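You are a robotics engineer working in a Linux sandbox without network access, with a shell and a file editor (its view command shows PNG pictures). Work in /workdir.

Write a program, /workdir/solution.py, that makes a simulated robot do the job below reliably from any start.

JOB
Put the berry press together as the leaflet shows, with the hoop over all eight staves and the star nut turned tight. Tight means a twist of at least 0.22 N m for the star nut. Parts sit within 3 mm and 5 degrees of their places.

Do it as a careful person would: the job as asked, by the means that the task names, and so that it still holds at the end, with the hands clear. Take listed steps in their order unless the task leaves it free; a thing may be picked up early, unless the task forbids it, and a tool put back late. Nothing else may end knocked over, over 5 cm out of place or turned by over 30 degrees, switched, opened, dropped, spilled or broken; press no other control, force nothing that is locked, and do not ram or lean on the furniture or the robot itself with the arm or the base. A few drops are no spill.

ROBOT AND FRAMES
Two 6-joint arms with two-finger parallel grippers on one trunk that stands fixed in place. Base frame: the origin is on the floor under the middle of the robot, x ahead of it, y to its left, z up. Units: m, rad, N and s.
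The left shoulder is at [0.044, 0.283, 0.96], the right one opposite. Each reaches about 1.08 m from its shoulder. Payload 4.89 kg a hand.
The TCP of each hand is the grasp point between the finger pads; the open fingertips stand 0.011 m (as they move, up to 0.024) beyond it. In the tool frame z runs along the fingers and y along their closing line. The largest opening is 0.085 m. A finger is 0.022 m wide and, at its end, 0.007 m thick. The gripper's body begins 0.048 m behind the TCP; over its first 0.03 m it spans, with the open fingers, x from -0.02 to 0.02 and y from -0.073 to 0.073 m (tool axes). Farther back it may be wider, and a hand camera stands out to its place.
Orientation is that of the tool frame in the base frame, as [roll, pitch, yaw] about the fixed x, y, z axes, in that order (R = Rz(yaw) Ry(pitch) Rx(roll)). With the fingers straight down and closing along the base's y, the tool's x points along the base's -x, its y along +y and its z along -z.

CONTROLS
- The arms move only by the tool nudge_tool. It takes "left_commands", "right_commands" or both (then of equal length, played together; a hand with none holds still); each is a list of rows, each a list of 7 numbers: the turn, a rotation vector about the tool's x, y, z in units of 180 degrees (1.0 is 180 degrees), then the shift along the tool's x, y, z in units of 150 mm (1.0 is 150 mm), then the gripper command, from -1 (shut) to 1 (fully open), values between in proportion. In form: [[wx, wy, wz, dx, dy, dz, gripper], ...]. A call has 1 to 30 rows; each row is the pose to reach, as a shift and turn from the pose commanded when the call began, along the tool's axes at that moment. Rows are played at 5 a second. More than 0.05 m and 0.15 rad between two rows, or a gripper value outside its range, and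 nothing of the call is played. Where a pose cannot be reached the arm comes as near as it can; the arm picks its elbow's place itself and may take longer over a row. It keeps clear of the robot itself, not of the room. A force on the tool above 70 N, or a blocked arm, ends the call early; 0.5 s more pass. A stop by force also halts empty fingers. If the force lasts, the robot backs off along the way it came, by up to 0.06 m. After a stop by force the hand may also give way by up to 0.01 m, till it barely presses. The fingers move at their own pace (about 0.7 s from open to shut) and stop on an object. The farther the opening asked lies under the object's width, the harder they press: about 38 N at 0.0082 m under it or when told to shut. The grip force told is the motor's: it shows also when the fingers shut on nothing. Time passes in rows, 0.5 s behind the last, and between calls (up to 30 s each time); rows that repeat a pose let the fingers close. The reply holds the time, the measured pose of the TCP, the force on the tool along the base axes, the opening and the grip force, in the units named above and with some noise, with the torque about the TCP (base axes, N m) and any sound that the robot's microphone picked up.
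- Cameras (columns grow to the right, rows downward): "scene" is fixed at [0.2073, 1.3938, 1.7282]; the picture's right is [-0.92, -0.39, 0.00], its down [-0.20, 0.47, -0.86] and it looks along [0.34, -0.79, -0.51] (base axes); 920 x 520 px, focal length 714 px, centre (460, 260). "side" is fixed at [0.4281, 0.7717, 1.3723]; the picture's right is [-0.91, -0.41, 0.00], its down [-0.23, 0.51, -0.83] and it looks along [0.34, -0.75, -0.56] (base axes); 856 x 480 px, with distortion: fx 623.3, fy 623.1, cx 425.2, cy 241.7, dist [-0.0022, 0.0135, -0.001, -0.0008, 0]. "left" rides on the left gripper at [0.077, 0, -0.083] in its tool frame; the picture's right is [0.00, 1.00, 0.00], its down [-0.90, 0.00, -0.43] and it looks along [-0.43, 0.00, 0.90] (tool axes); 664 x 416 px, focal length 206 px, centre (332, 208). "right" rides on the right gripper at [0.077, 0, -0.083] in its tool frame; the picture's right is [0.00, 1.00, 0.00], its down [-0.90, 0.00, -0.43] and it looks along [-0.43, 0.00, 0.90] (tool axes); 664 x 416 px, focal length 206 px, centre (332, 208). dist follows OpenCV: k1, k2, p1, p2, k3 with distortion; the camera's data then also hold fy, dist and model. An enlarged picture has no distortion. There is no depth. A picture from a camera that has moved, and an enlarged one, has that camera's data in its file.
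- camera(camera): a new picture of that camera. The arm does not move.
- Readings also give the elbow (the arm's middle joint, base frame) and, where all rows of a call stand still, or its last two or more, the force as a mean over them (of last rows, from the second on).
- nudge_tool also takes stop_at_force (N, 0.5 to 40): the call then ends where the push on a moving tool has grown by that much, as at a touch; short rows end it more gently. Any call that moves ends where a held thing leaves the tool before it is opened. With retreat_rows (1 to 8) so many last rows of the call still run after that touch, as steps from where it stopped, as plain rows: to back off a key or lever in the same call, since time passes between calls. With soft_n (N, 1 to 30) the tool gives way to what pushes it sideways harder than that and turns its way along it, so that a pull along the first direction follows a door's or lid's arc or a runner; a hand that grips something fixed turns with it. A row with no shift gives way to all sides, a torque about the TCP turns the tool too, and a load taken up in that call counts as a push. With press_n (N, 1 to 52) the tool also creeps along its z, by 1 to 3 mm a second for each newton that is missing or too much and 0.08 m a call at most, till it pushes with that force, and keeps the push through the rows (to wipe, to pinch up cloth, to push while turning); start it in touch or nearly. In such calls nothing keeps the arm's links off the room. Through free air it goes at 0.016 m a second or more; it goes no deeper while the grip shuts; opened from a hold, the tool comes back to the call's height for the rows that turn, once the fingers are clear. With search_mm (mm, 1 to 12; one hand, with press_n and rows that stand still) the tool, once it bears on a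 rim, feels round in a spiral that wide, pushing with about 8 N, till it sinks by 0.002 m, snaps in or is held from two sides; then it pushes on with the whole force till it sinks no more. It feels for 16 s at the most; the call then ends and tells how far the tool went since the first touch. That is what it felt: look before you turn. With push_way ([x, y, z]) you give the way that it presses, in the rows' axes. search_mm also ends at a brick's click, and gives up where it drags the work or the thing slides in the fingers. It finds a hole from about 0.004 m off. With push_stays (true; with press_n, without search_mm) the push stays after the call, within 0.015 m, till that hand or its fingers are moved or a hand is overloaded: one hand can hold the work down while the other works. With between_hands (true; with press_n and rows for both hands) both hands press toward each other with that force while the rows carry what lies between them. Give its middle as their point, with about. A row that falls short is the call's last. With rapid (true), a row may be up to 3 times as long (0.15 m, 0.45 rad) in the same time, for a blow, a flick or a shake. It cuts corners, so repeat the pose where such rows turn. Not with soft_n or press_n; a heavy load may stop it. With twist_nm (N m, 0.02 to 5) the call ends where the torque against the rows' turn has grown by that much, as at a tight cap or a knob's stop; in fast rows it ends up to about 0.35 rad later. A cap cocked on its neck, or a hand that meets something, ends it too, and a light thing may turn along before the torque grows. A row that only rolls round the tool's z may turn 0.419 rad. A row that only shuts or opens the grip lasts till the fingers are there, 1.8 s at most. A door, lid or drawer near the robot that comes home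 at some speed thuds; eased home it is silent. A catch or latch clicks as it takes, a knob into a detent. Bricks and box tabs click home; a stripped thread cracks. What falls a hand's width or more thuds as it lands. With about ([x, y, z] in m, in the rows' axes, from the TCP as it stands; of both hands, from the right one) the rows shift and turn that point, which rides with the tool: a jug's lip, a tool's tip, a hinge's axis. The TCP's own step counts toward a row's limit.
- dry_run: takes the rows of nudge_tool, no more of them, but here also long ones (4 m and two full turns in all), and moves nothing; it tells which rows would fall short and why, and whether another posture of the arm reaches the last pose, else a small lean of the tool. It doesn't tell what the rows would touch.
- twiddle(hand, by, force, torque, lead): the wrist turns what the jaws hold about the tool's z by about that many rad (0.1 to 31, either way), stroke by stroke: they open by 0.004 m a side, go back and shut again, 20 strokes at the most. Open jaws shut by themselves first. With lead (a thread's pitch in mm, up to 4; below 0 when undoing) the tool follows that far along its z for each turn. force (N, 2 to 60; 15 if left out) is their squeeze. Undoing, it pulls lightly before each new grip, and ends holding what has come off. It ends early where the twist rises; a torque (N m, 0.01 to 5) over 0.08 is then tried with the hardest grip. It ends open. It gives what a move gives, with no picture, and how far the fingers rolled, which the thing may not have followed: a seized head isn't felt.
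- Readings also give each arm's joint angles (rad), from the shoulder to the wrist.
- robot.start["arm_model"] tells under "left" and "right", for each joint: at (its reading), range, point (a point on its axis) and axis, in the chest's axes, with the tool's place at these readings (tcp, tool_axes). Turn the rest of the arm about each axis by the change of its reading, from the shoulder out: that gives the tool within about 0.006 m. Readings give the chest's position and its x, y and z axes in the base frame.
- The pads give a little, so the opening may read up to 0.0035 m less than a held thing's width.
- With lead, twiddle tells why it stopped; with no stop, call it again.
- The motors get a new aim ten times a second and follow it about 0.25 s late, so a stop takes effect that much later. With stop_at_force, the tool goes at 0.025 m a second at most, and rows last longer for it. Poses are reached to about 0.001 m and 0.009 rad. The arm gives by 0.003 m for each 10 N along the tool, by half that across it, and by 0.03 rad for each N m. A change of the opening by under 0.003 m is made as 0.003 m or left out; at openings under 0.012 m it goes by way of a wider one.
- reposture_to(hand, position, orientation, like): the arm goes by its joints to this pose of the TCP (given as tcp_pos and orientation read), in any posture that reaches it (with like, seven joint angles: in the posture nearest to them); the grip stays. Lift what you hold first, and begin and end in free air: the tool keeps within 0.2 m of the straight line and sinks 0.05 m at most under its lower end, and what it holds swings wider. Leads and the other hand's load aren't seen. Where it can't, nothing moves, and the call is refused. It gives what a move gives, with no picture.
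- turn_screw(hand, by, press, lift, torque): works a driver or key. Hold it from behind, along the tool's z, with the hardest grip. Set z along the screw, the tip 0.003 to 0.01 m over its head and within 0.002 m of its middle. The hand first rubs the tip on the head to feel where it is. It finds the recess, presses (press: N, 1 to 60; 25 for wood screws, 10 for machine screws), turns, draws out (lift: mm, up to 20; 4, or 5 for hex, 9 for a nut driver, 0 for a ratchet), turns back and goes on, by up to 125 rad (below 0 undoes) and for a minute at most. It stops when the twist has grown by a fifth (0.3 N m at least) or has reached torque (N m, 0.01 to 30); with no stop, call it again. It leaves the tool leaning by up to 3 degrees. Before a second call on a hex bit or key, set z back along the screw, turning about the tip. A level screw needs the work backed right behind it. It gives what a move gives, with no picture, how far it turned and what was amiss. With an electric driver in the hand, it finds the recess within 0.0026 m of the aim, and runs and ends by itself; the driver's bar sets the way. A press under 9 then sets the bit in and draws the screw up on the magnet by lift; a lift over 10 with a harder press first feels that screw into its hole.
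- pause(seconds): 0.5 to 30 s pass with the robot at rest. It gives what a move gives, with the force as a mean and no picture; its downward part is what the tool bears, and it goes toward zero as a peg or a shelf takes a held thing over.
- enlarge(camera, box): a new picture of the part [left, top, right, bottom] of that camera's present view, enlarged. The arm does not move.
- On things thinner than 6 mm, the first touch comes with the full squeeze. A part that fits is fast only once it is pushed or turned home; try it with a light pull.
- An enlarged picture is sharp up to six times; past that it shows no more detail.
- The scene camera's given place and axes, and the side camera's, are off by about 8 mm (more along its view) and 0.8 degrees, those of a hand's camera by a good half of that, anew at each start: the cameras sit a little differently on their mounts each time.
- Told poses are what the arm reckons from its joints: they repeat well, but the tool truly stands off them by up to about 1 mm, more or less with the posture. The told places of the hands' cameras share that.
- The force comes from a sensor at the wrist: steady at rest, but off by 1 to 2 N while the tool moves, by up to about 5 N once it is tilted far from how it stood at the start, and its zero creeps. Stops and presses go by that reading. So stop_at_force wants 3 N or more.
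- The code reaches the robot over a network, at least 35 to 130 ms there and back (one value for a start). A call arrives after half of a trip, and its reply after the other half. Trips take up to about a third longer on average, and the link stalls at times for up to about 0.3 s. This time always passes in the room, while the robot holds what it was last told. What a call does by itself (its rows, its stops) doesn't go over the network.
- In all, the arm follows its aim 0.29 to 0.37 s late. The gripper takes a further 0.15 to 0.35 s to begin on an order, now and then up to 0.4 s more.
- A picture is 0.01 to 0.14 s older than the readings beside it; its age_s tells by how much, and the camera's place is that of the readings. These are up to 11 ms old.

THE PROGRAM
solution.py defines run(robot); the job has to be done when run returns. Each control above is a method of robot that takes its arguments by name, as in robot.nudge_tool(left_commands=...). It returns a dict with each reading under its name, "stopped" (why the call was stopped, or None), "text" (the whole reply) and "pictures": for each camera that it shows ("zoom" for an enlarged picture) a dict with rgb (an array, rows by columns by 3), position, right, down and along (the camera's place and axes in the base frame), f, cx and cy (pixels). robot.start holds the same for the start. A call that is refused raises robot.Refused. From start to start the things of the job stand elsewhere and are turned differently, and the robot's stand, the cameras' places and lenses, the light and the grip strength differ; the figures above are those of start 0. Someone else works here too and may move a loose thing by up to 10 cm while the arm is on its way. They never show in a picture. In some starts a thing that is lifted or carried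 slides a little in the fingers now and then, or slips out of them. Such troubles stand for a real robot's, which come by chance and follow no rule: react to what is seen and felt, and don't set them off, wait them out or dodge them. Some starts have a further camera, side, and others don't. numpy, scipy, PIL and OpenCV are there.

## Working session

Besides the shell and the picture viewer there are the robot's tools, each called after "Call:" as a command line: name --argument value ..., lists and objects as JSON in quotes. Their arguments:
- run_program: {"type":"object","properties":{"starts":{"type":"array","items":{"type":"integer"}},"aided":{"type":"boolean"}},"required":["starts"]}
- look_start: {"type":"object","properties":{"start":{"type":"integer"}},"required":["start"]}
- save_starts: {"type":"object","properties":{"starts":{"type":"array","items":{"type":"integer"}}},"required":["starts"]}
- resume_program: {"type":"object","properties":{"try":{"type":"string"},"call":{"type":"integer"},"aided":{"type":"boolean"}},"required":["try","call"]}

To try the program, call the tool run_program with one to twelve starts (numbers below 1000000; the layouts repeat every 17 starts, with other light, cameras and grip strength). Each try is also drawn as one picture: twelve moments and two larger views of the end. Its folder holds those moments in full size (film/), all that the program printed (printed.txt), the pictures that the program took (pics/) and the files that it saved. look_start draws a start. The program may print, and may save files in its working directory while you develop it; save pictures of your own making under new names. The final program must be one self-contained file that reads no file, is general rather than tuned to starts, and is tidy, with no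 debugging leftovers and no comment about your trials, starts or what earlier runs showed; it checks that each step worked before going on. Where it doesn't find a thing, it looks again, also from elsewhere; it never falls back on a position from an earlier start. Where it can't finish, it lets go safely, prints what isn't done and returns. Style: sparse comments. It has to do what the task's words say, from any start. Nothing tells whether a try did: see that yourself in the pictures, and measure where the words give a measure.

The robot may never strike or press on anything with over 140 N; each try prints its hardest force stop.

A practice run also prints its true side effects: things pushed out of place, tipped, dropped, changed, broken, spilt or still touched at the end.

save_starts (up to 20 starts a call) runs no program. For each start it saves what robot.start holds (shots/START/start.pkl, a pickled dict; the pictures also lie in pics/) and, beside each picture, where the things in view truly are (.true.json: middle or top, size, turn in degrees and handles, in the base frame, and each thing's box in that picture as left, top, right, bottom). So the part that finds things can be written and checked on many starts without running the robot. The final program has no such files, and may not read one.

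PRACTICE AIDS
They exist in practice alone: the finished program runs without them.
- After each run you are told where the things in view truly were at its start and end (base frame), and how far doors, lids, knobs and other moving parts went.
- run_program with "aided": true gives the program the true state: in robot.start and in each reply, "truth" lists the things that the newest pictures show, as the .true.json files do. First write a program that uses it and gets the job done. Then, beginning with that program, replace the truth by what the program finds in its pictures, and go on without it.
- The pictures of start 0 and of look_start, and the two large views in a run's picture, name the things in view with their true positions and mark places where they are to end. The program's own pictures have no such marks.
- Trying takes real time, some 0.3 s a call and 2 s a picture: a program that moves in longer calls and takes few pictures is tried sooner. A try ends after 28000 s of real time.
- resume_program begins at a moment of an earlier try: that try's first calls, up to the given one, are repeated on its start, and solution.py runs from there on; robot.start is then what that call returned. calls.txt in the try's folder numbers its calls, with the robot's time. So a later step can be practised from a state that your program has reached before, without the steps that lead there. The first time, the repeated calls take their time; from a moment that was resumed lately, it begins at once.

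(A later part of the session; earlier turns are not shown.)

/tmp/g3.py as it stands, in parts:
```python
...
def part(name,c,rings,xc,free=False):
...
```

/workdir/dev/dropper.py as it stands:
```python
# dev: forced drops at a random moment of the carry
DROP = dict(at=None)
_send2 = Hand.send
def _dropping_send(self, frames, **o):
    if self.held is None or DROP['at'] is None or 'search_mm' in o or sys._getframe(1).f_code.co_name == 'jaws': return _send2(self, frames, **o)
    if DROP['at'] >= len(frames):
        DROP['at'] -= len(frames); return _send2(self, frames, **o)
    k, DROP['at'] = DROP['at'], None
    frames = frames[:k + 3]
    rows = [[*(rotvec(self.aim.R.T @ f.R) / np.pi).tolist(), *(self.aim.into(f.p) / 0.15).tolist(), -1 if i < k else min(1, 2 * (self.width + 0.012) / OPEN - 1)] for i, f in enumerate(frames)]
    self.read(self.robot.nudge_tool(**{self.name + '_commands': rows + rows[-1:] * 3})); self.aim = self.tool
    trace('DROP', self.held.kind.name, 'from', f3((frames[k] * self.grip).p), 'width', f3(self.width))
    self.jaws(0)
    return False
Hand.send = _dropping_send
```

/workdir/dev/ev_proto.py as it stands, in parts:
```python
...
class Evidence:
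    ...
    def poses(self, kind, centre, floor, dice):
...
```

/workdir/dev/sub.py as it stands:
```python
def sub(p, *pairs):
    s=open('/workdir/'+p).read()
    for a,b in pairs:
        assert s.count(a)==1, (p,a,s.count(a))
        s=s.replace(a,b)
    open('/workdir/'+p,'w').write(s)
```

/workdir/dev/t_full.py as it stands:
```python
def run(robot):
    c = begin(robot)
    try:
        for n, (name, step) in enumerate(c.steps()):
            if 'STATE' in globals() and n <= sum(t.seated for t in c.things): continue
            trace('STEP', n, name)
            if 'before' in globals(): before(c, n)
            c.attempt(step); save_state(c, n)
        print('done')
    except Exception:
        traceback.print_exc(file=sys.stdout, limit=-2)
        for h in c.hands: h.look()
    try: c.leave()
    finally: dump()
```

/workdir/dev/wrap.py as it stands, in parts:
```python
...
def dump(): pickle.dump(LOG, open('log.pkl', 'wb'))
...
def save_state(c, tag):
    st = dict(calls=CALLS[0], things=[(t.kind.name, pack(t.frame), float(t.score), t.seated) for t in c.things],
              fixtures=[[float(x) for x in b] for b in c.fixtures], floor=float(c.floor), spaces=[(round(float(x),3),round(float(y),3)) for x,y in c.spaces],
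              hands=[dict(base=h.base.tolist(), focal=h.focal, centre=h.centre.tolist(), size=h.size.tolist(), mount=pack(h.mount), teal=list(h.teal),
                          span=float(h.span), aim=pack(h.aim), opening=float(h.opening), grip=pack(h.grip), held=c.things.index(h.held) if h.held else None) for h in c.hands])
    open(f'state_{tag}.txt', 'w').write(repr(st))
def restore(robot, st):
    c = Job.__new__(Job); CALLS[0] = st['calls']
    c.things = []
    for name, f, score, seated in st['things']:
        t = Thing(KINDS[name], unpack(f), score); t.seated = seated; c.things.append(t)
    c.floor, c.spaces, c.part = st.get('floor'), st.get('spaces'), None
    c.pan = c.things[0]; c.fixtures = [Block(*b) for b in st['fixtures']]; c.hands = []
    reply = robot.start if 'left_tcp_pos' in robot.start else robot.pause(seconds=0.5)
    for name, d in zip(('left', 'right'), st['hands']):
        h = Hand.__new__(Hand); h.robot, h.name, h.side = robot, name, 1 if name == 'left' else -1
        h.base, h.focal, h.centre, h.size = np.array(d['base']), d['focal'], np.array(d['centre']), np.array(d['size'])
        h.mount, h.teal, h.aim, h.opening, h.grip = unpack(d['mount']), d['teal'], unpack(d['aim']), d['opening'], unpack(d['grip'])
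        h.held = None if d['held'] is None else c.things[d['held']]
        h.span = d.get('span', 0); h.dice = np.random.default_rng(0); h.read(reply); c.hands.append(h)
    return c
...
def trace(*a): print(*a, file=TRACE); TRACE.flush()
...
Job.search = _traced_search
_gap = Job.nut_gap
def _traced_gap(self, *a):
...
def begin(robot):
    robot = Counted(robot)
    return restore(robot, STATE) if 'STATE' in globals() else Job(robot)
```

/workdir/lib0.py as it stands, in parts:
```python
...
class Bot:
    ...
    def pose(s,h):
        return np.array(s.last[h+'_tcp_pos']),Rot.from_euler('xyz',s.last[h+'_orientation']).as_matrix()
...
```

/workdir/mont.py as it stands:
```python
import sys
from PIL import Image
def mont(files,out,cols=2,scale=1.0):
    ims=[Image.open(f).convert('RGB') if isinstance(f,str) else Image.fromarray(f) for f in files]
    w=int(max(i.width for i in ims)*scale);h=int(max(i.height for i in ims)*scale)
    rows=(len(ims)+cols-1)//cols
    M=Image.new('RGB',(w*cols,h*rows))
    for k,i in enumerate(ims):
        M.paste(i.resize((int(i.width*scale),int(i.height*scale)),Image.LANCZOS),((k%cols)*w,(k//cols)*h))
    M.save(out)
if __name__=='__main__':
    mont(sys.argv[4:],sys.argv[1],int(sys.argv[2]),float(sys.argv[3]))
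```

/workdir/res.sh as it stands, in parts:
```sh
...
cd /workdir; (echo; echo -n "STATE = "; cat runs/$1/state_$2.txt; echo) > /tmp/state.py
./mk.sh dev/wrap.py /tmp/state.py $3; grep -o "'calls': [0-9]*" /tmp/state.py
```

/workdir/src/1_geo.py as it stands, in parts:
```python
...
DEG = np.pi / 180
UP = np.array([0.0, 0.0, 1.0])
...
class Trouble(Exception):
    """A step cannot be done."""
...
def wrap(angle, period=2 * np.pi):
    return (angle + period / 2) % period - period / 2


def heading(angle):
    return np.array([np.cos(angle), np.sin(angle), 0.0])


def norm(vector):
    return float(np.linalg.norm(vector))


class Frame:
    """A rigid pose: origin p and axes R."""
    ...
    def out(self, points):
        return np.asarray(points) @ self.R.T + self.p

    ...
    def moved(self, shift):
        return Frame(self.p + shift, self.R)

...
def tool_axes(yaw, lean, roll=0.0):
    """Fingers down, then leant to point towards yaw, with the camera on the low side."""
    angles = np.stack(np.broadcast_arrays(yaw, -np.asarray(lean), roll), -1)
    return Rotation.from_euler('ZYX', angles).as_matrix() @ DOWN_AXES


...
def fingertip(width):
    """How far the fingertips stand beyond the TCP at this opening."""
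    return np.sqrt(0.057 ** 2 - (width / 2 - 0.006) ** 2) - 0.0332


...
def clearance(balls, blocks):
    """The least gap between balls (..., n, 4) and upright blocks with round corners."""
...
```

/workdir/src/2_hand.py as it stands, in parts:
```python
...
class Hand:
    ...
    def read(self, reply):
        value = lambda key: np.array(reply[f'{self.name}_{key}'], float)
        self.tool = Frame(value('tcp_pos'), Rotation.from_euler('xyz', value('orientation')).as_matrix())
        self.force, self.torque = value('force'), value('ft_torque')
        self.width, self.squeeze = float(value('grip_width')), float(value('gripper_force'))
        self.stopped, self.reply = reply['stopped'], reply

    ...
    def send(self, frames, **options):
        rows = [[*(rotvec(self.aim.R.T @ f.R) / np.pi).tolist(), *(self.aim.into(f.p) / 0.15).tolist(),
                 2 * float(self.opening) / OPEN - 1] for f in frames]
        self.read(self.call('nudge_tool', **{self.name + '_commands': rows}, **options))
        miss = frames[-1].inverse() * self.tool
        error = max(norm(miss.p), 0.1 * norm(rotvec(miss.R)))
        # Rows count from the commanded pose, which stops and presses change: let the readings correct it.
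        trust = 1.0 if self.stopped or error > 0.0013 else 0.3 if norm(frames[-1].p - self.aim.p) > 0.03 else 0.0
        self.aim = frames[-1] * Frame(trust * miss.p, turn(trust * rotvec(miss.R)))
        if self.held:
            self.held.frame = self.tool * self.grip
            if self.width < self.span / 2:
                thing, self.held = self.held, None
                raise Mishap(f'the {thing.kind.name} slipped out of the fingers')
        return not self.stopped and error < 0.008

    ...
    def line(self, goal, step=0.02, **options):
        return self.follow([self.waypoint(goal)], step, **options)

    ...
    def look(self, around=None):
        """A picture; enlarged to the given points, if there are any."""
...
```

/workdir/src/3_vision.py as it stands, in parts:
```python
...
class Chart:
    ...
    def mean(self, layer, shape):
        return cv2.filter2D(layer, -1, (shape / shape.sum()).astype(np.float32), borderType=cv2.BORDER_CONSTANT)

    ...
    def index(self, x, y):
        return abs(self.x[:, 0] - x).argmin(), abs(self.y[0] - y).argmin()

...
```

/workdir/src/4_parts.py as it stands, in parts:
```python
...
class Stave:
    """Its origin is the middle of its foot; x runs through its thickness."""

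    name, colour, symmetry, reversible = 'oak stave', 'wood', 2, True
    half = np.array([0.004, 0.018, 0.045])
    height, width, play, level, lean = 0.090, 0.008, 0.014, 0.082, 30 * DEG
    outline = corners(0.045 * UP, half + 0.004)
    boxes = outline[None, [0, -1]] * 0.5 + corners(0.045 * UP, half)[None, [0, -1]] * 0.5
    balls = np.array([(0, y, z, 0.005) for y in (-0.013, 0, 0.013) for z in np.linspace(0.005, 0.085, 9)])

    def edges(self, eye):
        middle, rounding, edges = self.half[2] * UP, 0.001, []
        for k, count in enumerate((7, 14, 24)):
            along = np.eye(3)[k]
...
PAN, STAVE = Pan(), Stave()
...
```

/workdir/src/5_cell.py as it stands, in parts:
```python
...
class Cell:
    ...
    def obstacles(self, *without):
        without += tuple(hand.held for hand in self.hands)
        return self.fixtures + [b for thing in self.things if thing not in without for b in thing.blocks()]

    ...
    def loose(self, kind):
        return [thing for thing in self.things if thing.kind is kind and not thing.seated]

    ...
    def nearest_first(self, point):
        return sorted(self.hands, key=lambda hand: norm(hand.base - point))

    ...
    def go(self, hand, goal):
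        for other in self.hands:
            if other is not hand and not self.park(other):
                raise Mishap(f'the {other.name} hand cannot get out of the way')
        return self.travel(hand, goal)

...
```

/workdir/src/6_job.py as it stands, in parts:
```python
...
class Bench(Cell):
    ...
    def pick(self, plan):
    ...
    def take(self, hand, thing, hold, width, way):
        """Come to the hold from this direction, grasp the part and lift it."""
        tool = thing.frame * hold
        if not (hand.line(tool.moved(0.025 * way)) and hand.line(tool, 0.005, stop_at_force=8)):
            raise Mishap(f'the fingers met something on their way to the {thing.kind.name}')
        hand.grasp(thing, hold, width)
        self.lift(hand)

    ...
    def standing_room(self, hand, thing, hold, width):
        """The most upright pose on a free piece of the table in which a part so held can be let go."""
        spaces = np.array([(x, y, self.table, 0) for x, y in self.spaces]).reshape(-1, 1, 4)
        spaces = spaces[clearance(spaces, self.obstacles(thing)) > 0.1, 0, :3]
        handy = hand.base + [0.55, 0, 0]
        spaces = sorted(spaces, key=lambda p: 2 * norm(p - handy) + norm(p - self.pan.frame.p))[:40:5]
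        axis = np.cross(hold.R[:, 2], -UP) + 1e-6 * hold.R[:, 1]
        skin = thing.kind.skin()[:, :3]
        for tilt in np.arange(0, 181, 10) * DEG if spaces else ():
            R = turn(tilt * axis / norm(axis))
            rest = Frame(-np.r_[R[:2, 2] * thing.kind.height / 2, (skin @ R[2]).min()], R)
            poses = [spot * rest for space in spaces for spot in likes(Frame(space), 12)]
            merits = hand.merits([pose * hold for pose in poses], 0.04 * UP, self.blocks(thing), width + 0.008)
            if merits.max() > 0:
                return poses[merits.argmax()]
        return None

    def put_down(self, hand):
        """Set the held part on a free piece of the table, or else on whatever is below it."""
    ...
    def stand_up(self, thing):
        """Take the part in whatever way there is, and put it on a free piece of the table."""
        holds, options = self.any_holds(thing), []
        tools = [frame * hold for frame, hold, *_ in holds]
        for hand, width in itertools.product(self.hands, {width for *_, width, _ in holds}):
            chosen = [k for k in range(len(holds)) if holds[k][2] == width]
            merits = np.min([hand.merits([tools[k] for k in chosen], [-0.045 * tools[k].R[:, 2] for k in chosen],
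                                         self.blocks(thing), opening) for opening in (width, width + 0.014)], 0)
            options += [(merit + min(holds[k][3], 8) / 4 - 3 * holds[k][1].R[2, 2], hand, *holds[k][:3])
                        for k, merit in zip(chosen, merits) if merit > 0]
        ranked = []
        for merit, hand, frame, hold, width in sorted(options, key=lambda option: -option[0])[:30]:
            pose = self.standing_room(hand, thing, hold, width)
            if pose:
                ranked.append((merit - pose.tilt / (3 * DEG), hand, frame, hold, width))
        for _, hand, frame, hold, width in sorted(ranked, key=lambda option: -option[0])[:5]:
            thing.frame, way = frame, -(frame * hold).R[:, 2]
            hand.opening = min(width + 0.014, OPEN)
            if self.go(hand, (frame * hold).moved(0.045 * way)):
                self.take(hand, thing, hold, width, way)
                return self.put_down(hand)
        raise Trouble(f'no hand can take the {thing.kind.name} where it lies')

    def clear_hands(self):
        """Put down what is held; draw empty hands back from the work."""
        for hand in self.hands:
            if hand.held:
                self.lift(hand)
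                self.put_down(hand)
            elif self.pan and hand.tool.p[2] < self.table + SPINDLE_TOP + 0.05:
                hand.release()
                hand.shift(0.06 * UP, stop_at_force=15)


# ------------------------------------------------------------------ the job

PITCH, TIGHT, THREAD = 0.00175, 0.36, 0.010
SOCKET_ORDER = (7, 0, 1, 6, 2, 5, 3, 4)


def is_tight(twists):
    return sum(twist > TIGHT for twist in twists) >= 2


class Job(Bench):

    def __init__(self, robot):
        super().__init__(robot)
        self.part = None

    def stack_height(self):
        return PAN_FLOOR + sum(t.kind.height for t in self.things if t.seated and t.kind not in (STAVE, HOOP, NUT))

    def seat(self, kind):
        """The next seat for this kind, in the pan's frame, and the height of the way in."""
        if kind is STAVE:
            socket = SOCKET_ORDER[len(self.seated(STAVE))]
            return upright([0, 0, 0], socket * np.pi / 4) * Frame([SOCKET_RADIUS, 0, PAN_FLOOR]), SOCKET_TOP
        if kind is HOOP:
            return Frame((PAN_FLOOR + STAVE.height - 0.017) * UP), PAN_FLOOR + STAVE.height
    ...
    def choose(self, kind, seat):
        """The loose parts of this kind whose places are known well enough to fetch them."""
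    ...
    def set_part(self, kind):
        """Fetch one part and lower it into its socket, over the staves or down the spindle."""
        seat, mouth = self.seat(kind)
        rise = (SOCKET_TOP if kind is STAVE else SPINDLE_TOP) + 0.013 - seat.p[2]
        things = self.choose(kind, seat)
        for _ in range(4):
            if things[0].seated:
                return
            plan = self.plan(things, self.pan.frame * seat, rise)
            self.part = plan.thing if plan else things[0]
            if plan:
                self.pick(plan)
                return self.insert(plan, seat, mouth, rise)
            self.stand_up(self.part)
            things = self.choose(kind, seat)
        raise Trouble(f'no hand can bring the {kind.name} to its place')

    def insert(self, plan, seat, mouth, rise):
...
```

Call:
run_program --starts '[13,14,22,27,36,43]'

```text
start 13: the program ran to its end; ended at 1025 s after 540 calls; force stops 0; side effects: none; picture: runs/019_start13/film.png
truly, at the start (base frame, m): oak stave middle [0.717, 0.29, 0.79], turned -90.0 degrees; oak stave middle [0.763, 0.29, 0.79], turned -90.0 degrees; oak stave middle [0.809, 0.29, 0.79], turned -90.0 degrees; oak stave middle [0.855, 0.29, 0.79], turned -90.0 degrees; oak stave middle [0.717, 0.22, 0.79], turned -90.0 degrees; oak stave middle [0.763, 0.22, 0.79], turned -90.0 degrees; oak stave middle [0.809, 0.22, 0.79], turned -90.0 degrees; oak stave middle [0.855, 0.22, 0.79], turned -90.0 degrees; drain plate middle [0.688, 0.417, 0.751], turned -40.0 degrees; basket hoop middle [0.898, -0.209, 0.75], turned -112.0 degrees; pressing plate middle [0.954, 0.219, 0.771], turned -10.0 degrees; oak block middle [0.655, 0.045, 0.75], turned 107.0 degrees; oak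 block middle [0.697, -0.169, 0.75], turned 18.0 degrees; thrust collar middle [0.705, -0.283, 0.748], turned 81.0 degrees; star nut middle [0.752, -0.401, 0.752], turned -53.0 degrees; press pan middle [0.805, 0.05, 0.839], turned -90.0 degrees
truly, at the end (base frame, m): oak stave middle [0.856, 0.01, 0.825], turned 45.0 degrees; oak stave middle [0.816, -0.006, 0.825], turned 0.0 degrees; oak stave middle [0.872, 0.05, 0.825], turned -90.0 degrees; oak stave middle [0.856, 0.09, 0.825], turned -45.0 degrees; oak stave middle [0.816, 0.106, 0.825], turned 0.0 degrees; oak stave middle [0.776, 0.011, 0.825], turned -45.0 degrees; oak stave middle [0.776, 0.09, 0.825], turned 45.0 degrees; oak stave middle [0.76, 0.05, 0.825], turned -90.0 degrees; drain plate middle [0.816, 0.049, 0.791], turned -70.0 degrees; basket hoop middle [0.816, 0.05, 0.864], turned -91.0 degrees; pressing plate middle [0.815, 0.05, 0.833], turned -31.0 degrees; oak block middle [0.816, 0.05, 0.874], turned 107.0 degrees; oak block middle [0.815, 0.05, 0.894], turned 28.0 degrees; thrust collar middle [0.815, 0.05, 0.912], turned 94.0 degrees; star nut middle [0.816, 0.05, 0.932], turned -35.0 degrees
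the oak stave slipped out of the fingers; trying again
the thrust collar slipped out of the fingers; trying again
done

start 14: the program ran to its end; ended at 879 s after 470 calls; force stops 0; side effects: none; picture: runs/019_start14/film.png
truly, at the start (base frame, m): oak stave middle [0.717, 0.29, 0.79], turned -90.0 degrees; oak stave middle [0.763, 0.29, 0.79], turned -90.0 degrees; oak stave middle [0.809, 0.29, 0.79], turned -90.0 degrees; oak stave middle [0.855, 0.29, 0.79], turned -90.0 degrees; oak stave middle [0.717, 0.22, 0.79], turned -90.0 degrees; oak stave middle [0.763, 0.22, 0.79], turned -90.0 degrees; oak stave middle [0.809, 0.22, 0.79], turned -90.0 degrees; oak stave middle [0.855, 0.22, 0.79], turned -90.0 degrees; drain plate middle [0.646, 0.209, 0.751], turned 94.0 degrees; basket hoop middle [0.862, -0.143, 0.75], turned -101.0 degrees; pressing plate middle [0.752, 0.422, 0.771], turned -153.0 degrees; oak block middle [0.654, -0.158, 0.75], turned 129.0 degrees; oak block middle [0.664, -0.294, 0.75], turned -25.0 degrees; thrust collar middle [0.73, -0.171, 0.748], turned -97.0 degrees; star nut middle [0.79, -0.284, 0.752], turned 169.0 degrees; press pan middle [0.805, 0.05, 0.839], turned -90.0 degrees
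truly, at the end (base frame, m): oak stave middle [0.872, 0.05, 0.825], turned -90.0 degrees; oak stave middle [0.856, 0.01, 0.825], turned 45.0 degrees; oak stave middle [0.816, -0.006, 0.825], turned 0.0 degrees; oak stave middle [0.856, 0.09, 0.825], turned -45.0 degrees; oak stave middle [0.816, 0.106, 0.825], turned 0.0 degrees; oak stave middle [0.776, 0.01, 0.825], turned -45.0 degrees; oak stave middle [0.777, 0.09, 0.825], turned 45.0 degrees; oak stave middle [0.76, 0.05, 0.825], turned -90.0 degrees; drain plate middle [0.816, 0.05, 0.791], turned 92.0 degrees; basket hoop middle [0.816, 0.05, 0.864], turned -92.0 degrees; pressing plate middle [0.816, 0.05, 0.833], turned -179.0 degrees; oak block middle [0.816, 0.05, 0.874], turned 139.0 degrees; oak block middle [0.815, 0.05, 0.894], turned -6.0 degrees; thrust collar middle [0.816, 0.05, 0.912], turned -80.0 degrees; star nut middle [0.816, 0.05, 0.932], turned 153.0 degrees
the thrust collar slipped out of the fingers; trying again
done

start 22: the program ran to its end; ended at 372 s after 204 calls; force stops 0; side effects: none; picture: runs/019_start22/film.png
truly, at the start (base frame, m): oak stave middle [0.667, 0.29, 0.79], turned -90.0 degrees; oak stave middle [0.713, 0.29, 0.79], turned -90.0 degrees; oak stave middle [0.759, 0.29, 0.79], turned -90.0 degrees; oak stave middle [0.805, 0.29, 0.79], turned -90.0 degrees; oak stave middle [0.667, 0.22, 0.79], turned -90.0 degrees; oak stave middle [0.713, 0.22, 0.79], turned -90.0 degrees; oak stave middle [0.759, 0.22, 0.79], turned -90.0 degrees; oak stave middle [0.805, 0.22, 0.79], turned -90.0 degrees; drain plate middle [0.825, 0.486, 0.751], turned 64.0 degrees; basket hoop middle [0.87, -0.143, 0.75], turned 96.0 degrees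; pressing plate middle [0.952, 0.25, 0.771], turned 84.0 degrees; oak block middle [0.658, -0.105, 0.75], turned -17.0 degrees; oak block middle [0.615, -0.433, 0.75], turned 111.0 degrees; thrust collar middle [0.834, -0.274, 0.748], turned 114.0 degrees; star nut middle [0.663, -0.321, 0.752], turned -4.0 degrees; press pan middle [0.755, 0.05, 0.839], turned -90.0 degrees
truly, at the end (base frame, m): oak stave middle [0.806, 0.09, 0.825], turned -45.0 degrees; oak stave middle [0.766, -0.006, 0.825], turned 0.0 degrees; oak stave middle [0.805, 0.01, 0.825], turned 45.0 degrees; oak stave middle [0.822, 0.05, 0.825], turned -90.0 degrees; oak stave middle [0.766, 0.106, 0.825], turned 0.0 degrees; oak stave middle [0.726, 0.01, 0.825], turned -45.0 degrees; oak stave middle [0.726, 0.089, 0.825], turned 45.0 degrees; oak stave middle [0.739, 0.172, 0.747], turned -88.0 degrees; drain plate middle [0.765, 0.05, 0.791], turned 24.0 degrees; basket hoop middle [0.87, -0.143, 0.75], turned 96.0 degrees; pressing plate middle [0.952, 0.25, 0.771], turned 84.0 degrees; oak block middle [0.658, -0.105, 0.75], turned -17.0 degrees; oak block middle [0.615, -0.433, 0.75], turned 111.0 degrees; thrust collar middle [0.834, -0.274, 0.748], turned 114.0 degrees; star nut middle [0.663, -0.321, 0.752], turned -4.0 degrees
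the oak stave slipped out of the fingers; trying again
Traceback (most recent call last):
  File "solution.py", line 1486, in set_part
    self.stand_up(self.part)
    ~~~~~~~~~~~~~^^^^^^^^^^^
  File "solution.py", line 1407, in stand_up
    raise Trouble(f'no hand can take the {thing.kind.name} where it lies')
<run_path>.Trouble: no hand can take the oak stave where it lies

start 27: the program ran to its end; ended at 918 s after 502 calls; force stops 0; side effects: none; picture: runs/019_start27/film.png
truly, at the start (base frame, m): oak stave middle [0.767, 0.29, 0.79], turned -90.0 degrees; oak stave middle [0.813, 0.29, 0.79], turned -90.0 degrees; oak stave middle [0.859, 0.29, 0.79], turned -90.0 degrees; oak stave middle [0.905, 0.29, 0.79], turned -90.0 degrees; oak stave middle [0.767, 0.22, 0.79], turned -90.0 degrees; oak stave middle [0.813, 0.22, 0.79], turned -90.0 degrees; oak stave middle [0.859, 0.22, 0.79], turned -90.0 degrees; oak stave middle [0.905, 0.22, 0.79], turned -90.0 degrees; drain plate middle [0.81, 0.42, 0.751], turned -99.0 degrees; basket hoop middle [0.907, -0.185, 0.75], turned -99.0 degrees; pressing plate middle [0.976, 0.456, 0.771], turned -65.0 degrees; oak block middle [0.7, 0.082, 0.75], turned 0.0 degrees; oak block middle [0.681, -0.177, 0.75], turned 108.0 degrees; thrust collar middle [0.773, -0.101, 0.748], turned 102.0 degrees; star nut middle [0.77, -0.266, 0.752], turned 22.0 degrees; press pan middle [0.855, 0.05, 0.839], turned -90.0 degrees
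truly, at the end (base frame, m): oak stave middle [0.906, 0.011, 0.825], turned 45.0 degrees; oak stave middle [0.866, -0.006, 0.825], turned 0.0 degrees; oak stave middle [0.922, 0.05, 0.825], turned -90.0 degrees; oak stave middle [0.906, 0.09, 0.825], turned -45.0 degrees; oak stave middle [0.866, 0.106, 0.825], turned 0.0 degrees; oak stave middle [0.826, 0.01, 0.825], turned -45.0 degrees; oak stave middle [0.826, 0.09, 0.825], turned 45.0 degrees; oak stave middle [0.81, 0.05, 0.825], turned -90.0 degrees; drain plate middle [0.866, 0.05, 0.791], turned -131.0 degrees; basket hoop middle [0.865, 0.05, 0.864], turned -90.0 degrees; pressing plate middle [0.866, 0.049, 0.833], turned -88.0 degrees; oak block middle [0.865, 0.05, 0.894], turned 0.0 degrees; oak block middle [0.865, 0.05, 0.874], turned 118.0 degrees; thrust collar middle [0.867, 0.05, 0.912], turned 112.0 degrees; star nut middle [0.866, 0.05, 0.932], turned -16.0 degrees
done

start 36: the program ran to its end; ended at 965 s after 523 calls; force stops 0; side effects: none; picture: runs/019_start36/film.png
truly, at the start (base frame, m): oak stave middle [0.767, 0.24, 0.79], turned -90.0 degrees; oak stave middle [0.813, 0.24, 0.79], turned -90.0 degrees; oak stave middle [0.859, 0.24, 0.79], turned -90.0 degrees; oak stave middle [0.905, 0.24, 0.79], turned -90.0 degrees; oak stave middle [0.767, 0.17, 0.79], turned -90.0 degrees; oak stave middle [0.813, 0.17, 0.79], turned -90.0 degrees; oak stave middle [0.859, 0.17, 0.79], turned -90.0 degrees; oak stave middle [0.905, 0.17, 0.79], turned -90.0 degrees; drain plate middle [0.763, 0.36, 0.751], turned -178.0 degrees; basket hoop middle [0.918, -0.192, 0.75], turned -108.0 degrees; pressing plate middle [1.027, 0.342, 0.771], turned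 -79.0 degrees; oak block middle [0.749, -0.371, 0.75], turned 75.0 degrees; oak block middle [0.708, -0.248, 0.75], turned 42.0 degrees; thrust collar middle [0.992, -0.329, 0.748], turned 134.0 degrees; star nut middle [0.719, -0.15, 0.752], turned 132.0 degrees; press pan middle [0.855, 0.0, 0.839], turned -90.0 degrees
truly, at the end (base frame, m): oak stave middle [0.867, 0.056, 0.825], turned -1.0 degrees; oak stave middle [0.865, -0.056, 0.825], turned -1.0 degrees; oak stave middle [0.922, 0.0, 0.825], turned -91.0 degrees; oak stave middle [0.906, 0.039, 0.825], turned -46.0 degrees; oak stave middle [0.905, -0.04, 0.825], turned -136.0 degrees; oak stave middle [0.827, 0.04, 0.825], turned 44.0 degrees; oak stave middle [0.826, -0.039, 0.825], turned -46.0 degrees; oak stave middle [0.81, 0.001, 0.825], turned -91.0 degrees; drain plate middle [0.866, 0.0, 0.791], turned 151.0 degrees; basket hoop middle [0.865, 0.0, 0.864], turned -87.0 degrees; pressing plate middle [0.866, 0.0, 0.833], turned -88.0 degrees; oak block middle [0.866, 0.0, 0.894], turned 97.0 degrees; oak block middle [0.866, 0.0, 0.874], turned 62.0 degrees; thrust collar middle [0.866, 0.0, 0.912], turned -176.0 degrees; star nut middle [0.866, 0.0, 0.932], turned 77.0 degrees
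the thrust collar slipped out of the fingers; trying again
done

start 43: the program ran to its end; ended at 907 s after 488 calls; force stops 0; side effects: none; picture: runs/019_start43/film.png
truly, at the start (base frame, m): oak stave middle [0.467, 0.19, 0.79], turned -90.0 degrees; oak stave middle [0.513, 0.19, 0.79], turned -90.0 degrees; oak stave middle [0.559, 0.19, 0.79], turned -90.0 degrees; oak stave middle [0.605, 0.19, 0.79], turned -90.0 degrees; oak stave middle [0.467, 0.12, 0.79], turned -90.0 degrees; oak stave middle [0.513, 0.12, 0.79], turned -90.0 degrees; oak stave middle [0.559, 0.12, 0.79], turned -90.0 degrees; oak stave middle [0.605, 0.12, 0.79], turned -90.0 degrees; drain plate middle [0.468, 0.389, 0.751], turned -51.0 degrees; basket hoop middle [0.51, -0.251, 0.75], turned -107.0 degrees; pressing plate middle [0.681, 0.277, 0.771], turned -96.0 degrees; oak block middle [0.376, -0.417, 0.75], turned 34.0 degrees; oak block middle [0.372, -0.243, 0.75], turned -34.0 degrees; thrust collar middle [0.458, -0.417, 0.748], turned -73.0 degrees; star nut middle [0.641, -0.388, 0.752], turned 90.0 degrees; press pan middle [0.555, -0.05, 0.839], turned -90.0 degrees
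truly, at the end (base frame, m): oak stave middle [0.622, -0.05, 0.825], turned -90.0 degrees; oak stave middle [0.605, -0.09, 0.825], turned 45.0 degrees; oak stave middle [0.566, -0.106, 0.825], turned 0.0 degrees; oak stave middle [0.606, -0.01, 0.825], turned -45.0 degrees; oak stave middle [0.566, 0.006, 0.825], turned 0.0 degrees; oak stave middle [0.526, -0.09, 0.825], turned -45.0 degrees; oak stave middle [0.526, -0.01, 0.825], turned 45.0 degrees; oak stave middle [0.51, -0.05, 0.825], turned -90.0 degrees; drain plate middle [0.565, -0.05, 0.791], turned -143.0 degrees; basket hoop middle [0.566, -0.05, 0.864], turned -87.0 degrees; pressing plate middle [0.565, -0.05, 0.833], turned -126.0 degrees; oak block middle [0.566, -0.05, 0.894], turned -176.0 degrees; oak block middle [0.565, -0.05, 0.874], turned 43.0 degrees; thrust collar middle [0.565, -0.05, 0.912], turned 32.0 degrees; star nut middle [0.566, -0.05, 0.932], turned 98.0 degrees
the oak block was no longer where it had been seen; trying again
done
```

```bash
cd /workdir && grep -hE "MISHAP|FOUND" runs/019_*/trace.txt | cut -c1-150; grep -hE "^twists" runs/019_*/trace.txt; grep -h "^gap" runs/019_start27/trace.txt | tr '\n' ' '; n=$(grep FOUND runs/019_start22/trace.txt | awk '{print $NF}'); python3 dev/off.py 019_start22 "[$n-5,$n-4,$n-3,$n-2,$n-1,$n]" 3 0.8
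```

```text
65 l MISHAP the oak stave slipped out of the fingers at [706.5, 270.8, 927.3] stopped in row 10 (left hand): the held thing left the tool; the command
   FOUND oak stave [612.6, 247.3, 742.7] tilt 89 pic 33
   FOUND oak stave [875.6, -469.2, 785.2] tilt 0 pic 40
330 r MISHAP the thrust collar slipped out of the fingers at [699.8, -282.4, 798.0] stopped in row 5 (right hand): the held thing left the tool; the c
   FOUND thrust collar [703.2, -286.6, 747.7] tilt 2 pic 108
280 r MISHAP the thrust collar slipped out of the fingers at [728.4, -162.6, 999.2] stopped in row 8 (right hand): the held thing left the tool; the c
   FOUND thrust collar [729.1, -173.6, 747.3] tilt 2 pic 91
179 l MISHAP the oak stave slipped out of the fingers at [740.2, 162.4, 907.3] stopped in row 4 (left hand): the held thing left the tool; the command
   FOUND oak stave [739.1, 172.8, 747.1] tilt 90 pic 61
282 r MISHAP the thrust collar slipped out of the fingers at [861.0, -0.7, 978.4] None
   FOUND thrust collar [992.4, -327.7, 747.0] tilt 3 pic 92
   FOUND oak block [438.5, -308.1, 749.1] tilt 1 pic 80
twists left 180 [0.05, 0.05, 0.08, 0.05, 0.04, 0.08, 0.02, 0.09]
twists left 180 [0.05, 0.0, 0.01, 0.05, 0.03, -0.01, 0.01, 0.09]
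twists left 180 [0.09, 0.1, 0.12, 0.22, 0.32, 0.26, 0.41, 0.53]
twists left 180 [0.08, -0.03, -0.02, 0.02, -0.04, 0.01, 0.08, 0.05]
twists left 180 [0.22, 0.26, 0.18, 0.27, 0.28, 0.26, 0.43, 0.49]
twists left 120 [0.04, 0.01, 0.05, 0.08, 0.07, -0.01, 0.03, -0.04]
twists left 120 [0.0, 0.06, 0.08, 0.06, 0.09, 0.01, 0.04, 0.06]
twists left 120 [0.11, 0.01, 0.08, 0.02, -0.01, 0.06, 0.08, 0.08]
twists left 120 [0.08, 0.08, 0.17, 0.17, 0.18, 0.3, 0.37, 0.53]
twists right 120 [0.03, 0.06, 0.05, 0.01, 0.05, 0.07, 0.02, -0.01]
twists right 120 [-0.06, -0.02, -0.09, -0.06, -0.06, 0.08, 0.02, 0.0]
twists right 120 [0.16, 0.05, 0.08, 0.02, 0.22, 0.47, -0.04, 0.39]
twists right 180 [0.02, -0.04, 0.06, 0.03, 0.04, 0.02, 0.03, 0.05]
twists right 180 [-0.02, 0.0, 0.07, -0.02, 0.03, 0.01, 0.0, 0.05]
twists right 180 [0.15, 0.16, 0.16, 0.26, 0.19, 0.32, 0.37, 0.5]
gap 10.5 gap 9.8 gap 9.4 gap 8.5 gap 8.1 gap 7.7 gap 7.2 gap 6.7 gap 6.1 gap 5.5 gap 5.0 gap 4.3 gap 3.7 gap 3.2 gap 2.6 gap 1.9 gap 1.4 gap 0.7 gap 0.2 gap -0.1 
```

View /tmp/m.png

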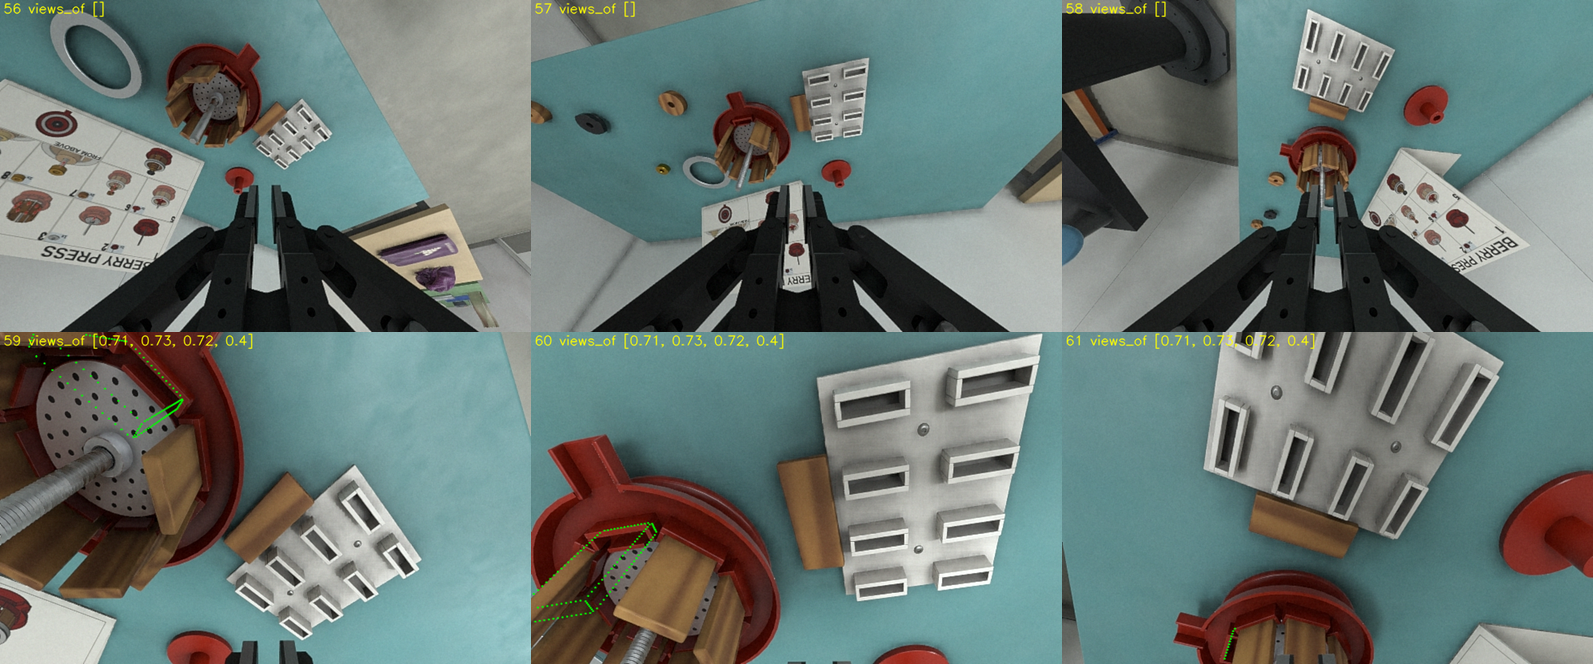

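```bash
cd /workdir && grep -B9 -A4 MISHAP runs/019_start36/trace.txt | sed -E 's/err .* F / F /' | cut -c1-200; grep -A32 MISHAP runs/019_start13/trace.txt | grep -E "stand_up|take|put_down|measure_held|lift" | sed -E 's/err .* F / F /; s/T \[[^]]*\]//' | cut -c1-200 | head -14
```

```text
STEP 14 fitting the thrust collar
273 r locate/vantage t 506.5 n 13 at [987.3, -324.3, 926.7]  F [-0.1, 0.5, -0.3] T [-0.06, -0.02, -0.01] w 58.4    
   fit locate [82] q 0.87 at [991.2, -327.8, 739.9] moved [1.6, 0.3, -0.0] [0.0, 0.0, 0.0]
276 r set_part/pick t 508.3 n 4 at [986.0, -327.5, 812.8]  F [-0.6, 0.8, -1.4] T [-0.08, -0.16, 0.0] w 52.4    
   fit pick [83] q 0.97 at [991.5, -328.0, 739.7] moved [0.3, -0.2, -0.2] [0.0, 0.0, 0.0]
278 r pick/take t 509.6 n 3 at [986.0, -327.3, 792.4]  F [-0.4, 1.1, -1.1] T [-0.12, -0.1, -0.02] w 52.4    
279 r pick/take t 511.7 n 7 at [986.2, -327.5, 767.3]  F [-0.3, 1.1, -1.0] T [-0.14, -0.08, 0.0] w 52.4 {'stop_at_force': 8}   
280 r shut_on/jaws t 513.8 n 5 at [986.3, -327.6, 767.5]  F [-0.5, 1.5, -0.9] T [-0.16, -0.13, -0.03] w 32.8    
281 r take/lift t 515.4 n 5 at [986.1, -327.9, 797.1]  F [0.1, 0.8, -1.9] T [-0.09, -0.11, -0.01] w 22.4  stopped in row 5 (right hand): the held thing left the tool; the commanded pose is now the mea
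282 r MISHAP the thrust collar slipped out of the fingers at [861.0, -0.7, 978.4] None
283 r release/jaws t 522.0 n 5 at [861.0, -0.7, 978.4]  F [0.1, 2.1, -1.1] T [-0.22, -0.05, -0.07] w 10.0    
284 r attempt/clear_hands t 525.2 n 4 at [861.0, -0.8, 1038.6]  F [-0.3, 2.0, -1.9] T [-0.23, -0.14, -0.1] w 10.0 {'stop_at_force': 15}   
285 r vantage/park t 529.7 n 19 at [419.9, -559.4, 1119.8]  F [0.5, -0.1, 0.0] T [0.04, 0.08, 0.02] w 10.0    
286 l views_of/vantage t 534.4 n 20 at [783.9, -58.0, 1053.2]  F [0.4, 0.1, -1.2] T [0.03, 0.02, -0.02] w 36.4    
86 l stand_up/park t 168.8 n 18 at [420.1, 560.5, 1119.5]  F [0.4, 0.0, -0.5]  w 10.0    
87 r set_part/stand_up t 173.9 n 22 at [565.6, 192.2, 797.2]  F [-0.6, 1.1, 2.2]  w 50.4    
88 r stand_up/take t 175.2 n 3 at [574.1, 201.2, 782.3]  F [-0.1, 1.0, 2.2]  w 50.0    
89 r stand_up/take t 177.1 n 6 at [585.1, 214.6, 764.0]  F [-0.6, 0.8, 2.5]  w 50.0 {'stop_at_force': 8}   
91 r take/lift t 180.8 n 5 at [585.9, 214.6, 793.8]  F [-0.4, 1.4, 1.5]  w 36.0    
92 r stand_up/put_down t 185.8 n 21 at [731.8, -138.0, 905.7]  F [0.7, 0.9, 0.4]  w 36.0    
93 r stand_up/put_down t 190.7 n 21 at [877.3, -490.4, 855.8]  F [-0.6, 0.7, 2.1]  w 36.0    
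   fit measure_held [34] q 0.99 at [877.4, -468.2, 765.9] moved [1.1, -0.3, -2.7] [-0.0, -1.32, 0.01]
95 r stand_up/put_down t 192.1 n 3 at [875.9, -489.5, 844.1]  F [-0.5, 1.2, 2.1]  w 36.0    
96 r stand_up/put_down t 194.7 n 11 at [875.8, -489.8, 829.5]  F [0.0, 0.9, 3.5]  w 36.0 {'stop_at_force': 4} stopped in row 10 (right hand): the force on the tool changed by as much as was asked; the
98 r stand_up/put_down t 198.1 n 4 at [875.6, -524.7, 865.2]  F [-0.2, 0.5, 2.6]  w 46.0    
355 r pick/take t 661.9 n 3 at [696.9, -286.1, 791.9]  F [-0.5, 0.4, 0.9]  w 52.4    
356 r pick/take t 664.0 n 7 at [697.5, -286.2, 766.7]  F [0.0, 0.2, 0.8]  w 52.4 {'stop_at_force': 8}   
358 r take/lift t 667.7 n 5 at [697.5, -286.0, 796.7]  F [-0.9, 0.4, -0.4]  w 32.8    
```

```bash
cd /workdir && python3 - <<'EOF'
exec(open('dev/sub.py').read())
sub('src/2_hand.py',
("            if self.width < self.span / 2:","            if self.width < self.span / 2 or 'left the tool' in (self.stopped or ''):"))
sub('src/6_job.py',
('''        spaces = spaces[clearance(spaces, self.obstacles(thing)) > 0.1, 0, :3]
        handy = hand.base + [0.55, 0, 0]
        spaces = sorted(spaces, key=lambda p: 2 * norm(p - handy) + norm(p - self.pan.frame.p))[:40:5]
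''','''        spaces = spaces[clearance(spaces, self.obstacles(thing)) > thing.kind.radius + 0.055, 0, :3]
        handy = np.array([thing.frame.p, self.pan.frame.p, hand.base + [0.55, 0, 0]])
        spaces = sorted(spaces, key=lambda p: cdist([p], handy).sum())[:48:6]
'''),
('''                self.take(hand, thing, hold, width, way)
                return self.put_down(hand)
        raise Trouble(f'no hand can take the {thing.kind.name} where it lies')
''','''                self.take(hand, thing, hold, width, way)
                self.put_down(hand)
                return True
        return False

    def ways_out(self, thing):
        """Level shifts that take the part past what is near it to more room, the best first."""
        balls, blocks = thing.kind.balls, self.obstacles(thing)
        balls = np.c_[thing.frame.out(balls[:, :3]), balls[:, 3]][:, None]
        table = cv2.convexHull(np.float32(self.spaces))
        length, ways = np.arctan2(*thing.frame.R[1::-1, 2]), []
        for angle in length + np.arange(0, 360, 15) * DEG:
            shifts = np.arange(0, 0.141, 0.01)[:, None] * heading(angle)
            gaps = np.array([clearance(balls + np.r_[shift, 0], blocks) for shift in shifts])
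            rubbing = (0.002 - gaps).clip(0).mean(1)
            inside = np.array([cv2.pointPolygonTest(table, (balls.mean(0)[0, :2] + shift[:2]).tolist(), True)
                               for shift in shifts])
            passable = np.minimum.accumulate((rubbing < rubbing[0] + 0.0002) & (inside > min(inside[0], 0) - 0.01))
            room = gaps.clip(0, 0.04).mean(1) - 0.04 * np.linalg.norm(shifts, axis=1)
            gain = passable * (room - room[0])
            ways.append((gain.max(), shifts[gain.argmax()]))
        return [shift for gain, shift in sorted(ways, key=lambda way: -way[0]) if gain > 0.002]

    def drag_out(self, thing):
        """Press the fingertips on a part that cannot be pinched, and slide it out."""
        skin = thing.kind.skin()
        tops = thing.frame.out(skin[skin[:, 3:] @ thing.frame.R[2] > 0.7 * np.linalg.norm(skin[:, 3:], axis=1), :3])
        middle = thing.frame.out(thing.kind.height / 2 * UP)
        options = [(norm(top - middle), Frame(top, tool_axes(yaw, lean * DEG))
                    * Frame([-0.011 * np.sign(lean), 0, -fingertip(0)]))
                   for top in tops[::1 + len(tops) // 16] for yaw in np.arange(0, 360, 20) * DEG
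                   for lean in (0, 15, 30, -15, -30)]
        if not options:
            return False
        off_middle, tools = zip(*options)
        for shift, hand in itertools.product(self.ways_out(thing)[:4], self.nearest_first(middle)):
            merits = np.min([hand.merits(tools, way, self.blocks(thing), 0) for way in (shift, 0.04 * UP)], 0)
            tool = tools[np.argmax((merits > 0) * (5 + merits - 60 * np.array(off_middle)))]
            hand.opening = 0
            if merits.max() > 0 and self.go(hand, tool.moved(0.04 * UP)):
                hand.line(tool.moved(0.01 * UP), 0.01)
                hand.shift(-0.018 * UP, 0.002, stop_at_force=4)
                hand.shift(shift, 0.005, press_n=5, push_way=(-UP @ hand.aim.R).tolist(), stop_at_force=15)
                hand.shift(0.05 * UP)
                return True
        return False
'''),
('''        things = self.choose(kind, seat)
        for _ in range(4):
            if things[0].seated:
                return
            plan = self.plan(things, self.pan.frame * seat, rise)
            self.part = plan.thing if plan else things[0]
            if plan:
                self.pick(plan)
                return self.insert(plan, seat, mouth, rise)
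            self.stand_up(self.part)
            things = self.choose(kind, seat)
        raise Trouble(f'no hand can bring the {kind.name} to its place')
''','''        for _ in range(6):
            things = self.choose(kind, seat)
            self.part = things[0]
            if self.part.seated:
                return
            plan = self.plan(things, self.pan.frame * seat, rise)
            if plan or not (self.stand_up(self.part) or self.drag_out(self.part)):
                break
        # A part that cannot be had now may be free once the others of its kind are gone.
        plan = plan or self.plan(self.loose(kind), self.pan.frame * seat, rise)
        if plan is None:
            raise Trouble(f'no hand can bring the {kind.name} to its place')
        self.part = plan.thing
        self.pick(plan)
        self.insert(plan, seat, mouth, rise)
'''))
sub('src/4_parts.py',("    height, width, play, level, lean = 0.090, 0.008, 0.014, 0.082, 30 * DEG","    radius, height, width, play, level, lean = 0.018, 0.090, 0.008, 0.014, 0.082, 30 * DEG"))
sub('dev/t_full.py',("        for h in c.hands: h.look()\n","        save_state(c, 'fail')\n"))
sub('dev/wrap.py',("_gap = Job.nut_gap","""def _wrapped(name):
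    inner = getattr(Job, name)
    def outer(self, thing):
        SAVED[0] += 1; save_state(self, f'{name}{SAVED[0]}')
        ok = inner(self, thing); trace('   RESCUE', name, SAVED[0], ok); return ok
    setattr(Job, name, outer)
SAVED = [0]; _wrapped('stand_up'); _wrapped('drag_out')
_gap = Job.nut_gap"""),
("held=c.things.index(h.held) if h.held else None) for h in c.hands])","held=c.things.index(h.held) if h.held else None) for h in c.hands], part=c.things.index(c.part) if c.part in c.things else None)"),
("c.floor, c.spaces, c.part = st.get('floor'), st.get('spaces'), None","c.floor, c.spaces, c.part = st.get('floor'), st.get('spaces'), None if st.get('part') is None else c.things[st['part']]"))
EOF
cat > dev/t_a.py <<'EOF'
def run(robot):
    c = begin(robot)
    for h in c.hands: h.aim, h.opening = h.tool, h.width
    c.part = c.loose(STAVE)[0]
    try: c.set_part(STAVE); print('ok')
    except Exception: traceback.print_exc(file=sys.stdout, limit=-3)
    dump()
EOF
./res.sh 019_start22 8 dev/t_a.py; tail -3 runs/019_start22/calls.txt | cut -c1-100
```

```text
'calls': 172
202 364.4 s nudge_tool
203 367.7 s nudge_tool
204 372.2 s nudge_tool
```

Call:
resume_program --try "019_start22" --call 204

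```text
start 22: the program ran to its end; ended at 515 s after 69 calls; force stops 0; side effects: none; picture: runs/020_start22/film.png
truly, at the start (base frame, m): oak stave middle [0.667, 0.29, 0.79], turned -90.0 degrees; oak stave middle [0.713, 0.29, 0.79], turned -90.0 degrees; oak stave middle [0.759, 0.29, 0.79], turned -90.0 degrees; oak stave middle [0.805, 0.29, 0.79], turned -90.0 degrees; oak stave middle [0.667, 0.22, 0.79], turned -90.0 degrees; oak stave middle [0.713, 0.22, 0.79], turned -90.0 degrees; oak stave middle [0.759, 0.22, 0.79], turned -90.0 degrees; oak stave middle [0.805, 0.22, 0.79], turned -90.0 degrees; drain plate middle [0.825, 0.486, 0.751], turned 64.0 degrees; basket hoop middle [0.87, -0.143, 0.75], turned 96.0 degrees; pressing plate middle [0.952, 0.25, 0.771], turned 84.0 degrees; oak block middle [0.658, -0.105, 0.75], turned -17.0 degrees; oak block middle [0.615, -0.433, 0.75], turned 111.0 degrees; thrust collar middle [0.834, -0.274, 0.748], turned 114.0 degrees; star nut middle [0.663, -0.321, 0.752], turned -4.0 degrees; press pan middle [0.755, 0.05, 0.839], turned -90.0 degrees
truly, at the end (base frame, m): oak stave middle [0.806, 0.09, 0.825], turned -45.0 degrees; oak stave middle [0.766, -0.006, 0.825], turned 0.0 degrees; oak stave middle [0.805, 0.01, 0.825], turned 45.0 degrees; oak stave middle [0.822, 0.05, 0.825], turned -90.0 degrees; oak stave middle [0.766, 0.106, 0.825], turned 0.0 degrees; oak stave middle [0.726, 0.01, 0.825], turned -45.0 degrees; oak stave middle [0.726, 0.089, 0.825], turned 45.0 degrees; oak stave middle [0.71, 0.05, 0.825], turned -90.0 degrees; drain plate middle [0.765, 0.05, 0.791], turned 24.0 degrees; basket hoop middle [0.87, -0.143, 0.75], turned 96.0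 degrees; pressing plate middle [0.952, 0.25, 0.771], turned 84.0 degrees; oak block middle [0.658, -0.105, 0.75], turned -17.0 degrees; oak block middle [0.615, -0.433, 0.75], turned 111.0 degrees; thrust collar middle [0.834, -0.274, 0.748], turned 114.0 degrees; star nut middle [0.663, -0.321, 0.752], turned -4.0 degrees; press pan middle [0.755, 0.05, 0.839], turned -90.0 degrees
ok
```

```bash
cd /workdir && grep -E "FOUND|RESCUE|drag_out|MISHAP|put_down t" runs/020_start22/trace.txt | sed -E 's/err .* F / F /; s/T \[[^]]*\]//' | cut -c1-260
```

```text
   FOUND oak stave [739.5, 172.8, 746.6] tilt 90 pic 5
   RESCUE stand_up 1 False
185 l outer/drag_out t 401.7 n 11 at [733.9, 175.9, 816.5]  F [-0.1, -1.3, 0.3]  w 0.0    
186 l outer/drag_out t 403.2 n 4 at [734.1, 175.9, 786.8]  F [0.1, -1.5, 0.4]  w 0.0    
187 l outer/drag_out t 405.4 n 11 at [734.0, 175.8, 777.8]  F [0.1, -1.6, 1.0]  w 0.0 {'stop_at_force': 4} stopped in row 8 (left hand): the force on the tool changed by as much as was asked; the commanded pose now lies on the row's line, as far along as the t
188 l outer/drag_out t 408.9 n 14 at [670.0, 156.2, 774.1]  F [1.3, -0.7, 4.0]  w 0.0 {'press_n': 5, 'stop_at_force': 15}   
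189 l outer/drag_out t 412.4 n 14 at [609.4, 137.4, 774.0]  F [1.2, -0.8, 4.6]  w 0.0 {'press_n': 5, 'stop_at_force': 15}   
190 l outer/drag_out t 413.9 n 4 at [609.2, 137.1, 821.7]  F [-0.1, -1.2, 0.2]  w 0.0    
   RESCUE drag_out 2 True
   FOUND oak stave [650.2, 143.4, 744.4] tilt 89 pic 11
208 l stand_up/put_down t 455.4 n 22 at [633.4, 580.7, 857.1]  F [-0.6, 0.8, 0.6]  w 36.1    
210 l stand_up/put_down t 456.9 n 3 at [634.6, 580.1, 843.5]  F [-0.4, 0.6, 1.3]  w 36.1    
211 l stand_up/put_down t 459.7 n 11 at [635.1, 580.2, 827.2]  F [-0.7, 0.7, 2.3]  w 36.1 {'stop_at_force': 4} stopped in row 11 (left hand): the force on the tool changed by as much as was asked; the commanded pose now lies on the row's line, as far along as 
213 l stand_up/put_down t 463.5 n 4 at [666.3, 597.6, 862.5]  F [-0.9, 0.7, 1.0]  w 46.7    
   RESCUE stand_up 3 True
   FOUND oak stave [616.5, 569.8, 785.1] tilt 0 pic 18
```

```bash
cd /workdir && python3 - <<'EOF'
exec(open('dev/sub.py').read())
sub('src/6_job.py',
("                return poses[merits.argmax()]\n","                far = np.array([norm(pose.p - thing.frame.p) for pose in poses])\n                return poses[np.argmax((merits > 0) * (10 + merits - 4 * far))]\n"))
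EOF
cat >> dev/dropper.py <<'EOF'
def before(c, n):
    if 'rng' not in DROP: DROP['rng'] = np.random.default_rng(int(c.hands[0].tool.p[0] * 1e4 + c.hands[1].tool.p[2] * 1e7) + SEED)
    rng = DROP['rng']
    DROP['at'] = int(rng.integers(3, 24) if 2 <= n <= 9 else rng.integers(4, 30)) if 1 <= n <= 15 and rng.random() < (P_STAVE if 2 <= n <= 9 else P_DISC) else None
EOF
echo "SEED, P_STAVE, P_DISC = 0, 0.8, 0.9" > /tmp/p.py; ./mk.sh dev/wrap.py /tmp/p.py dev/dropper.py dev/t_full.py
```

```text
(no output)
```

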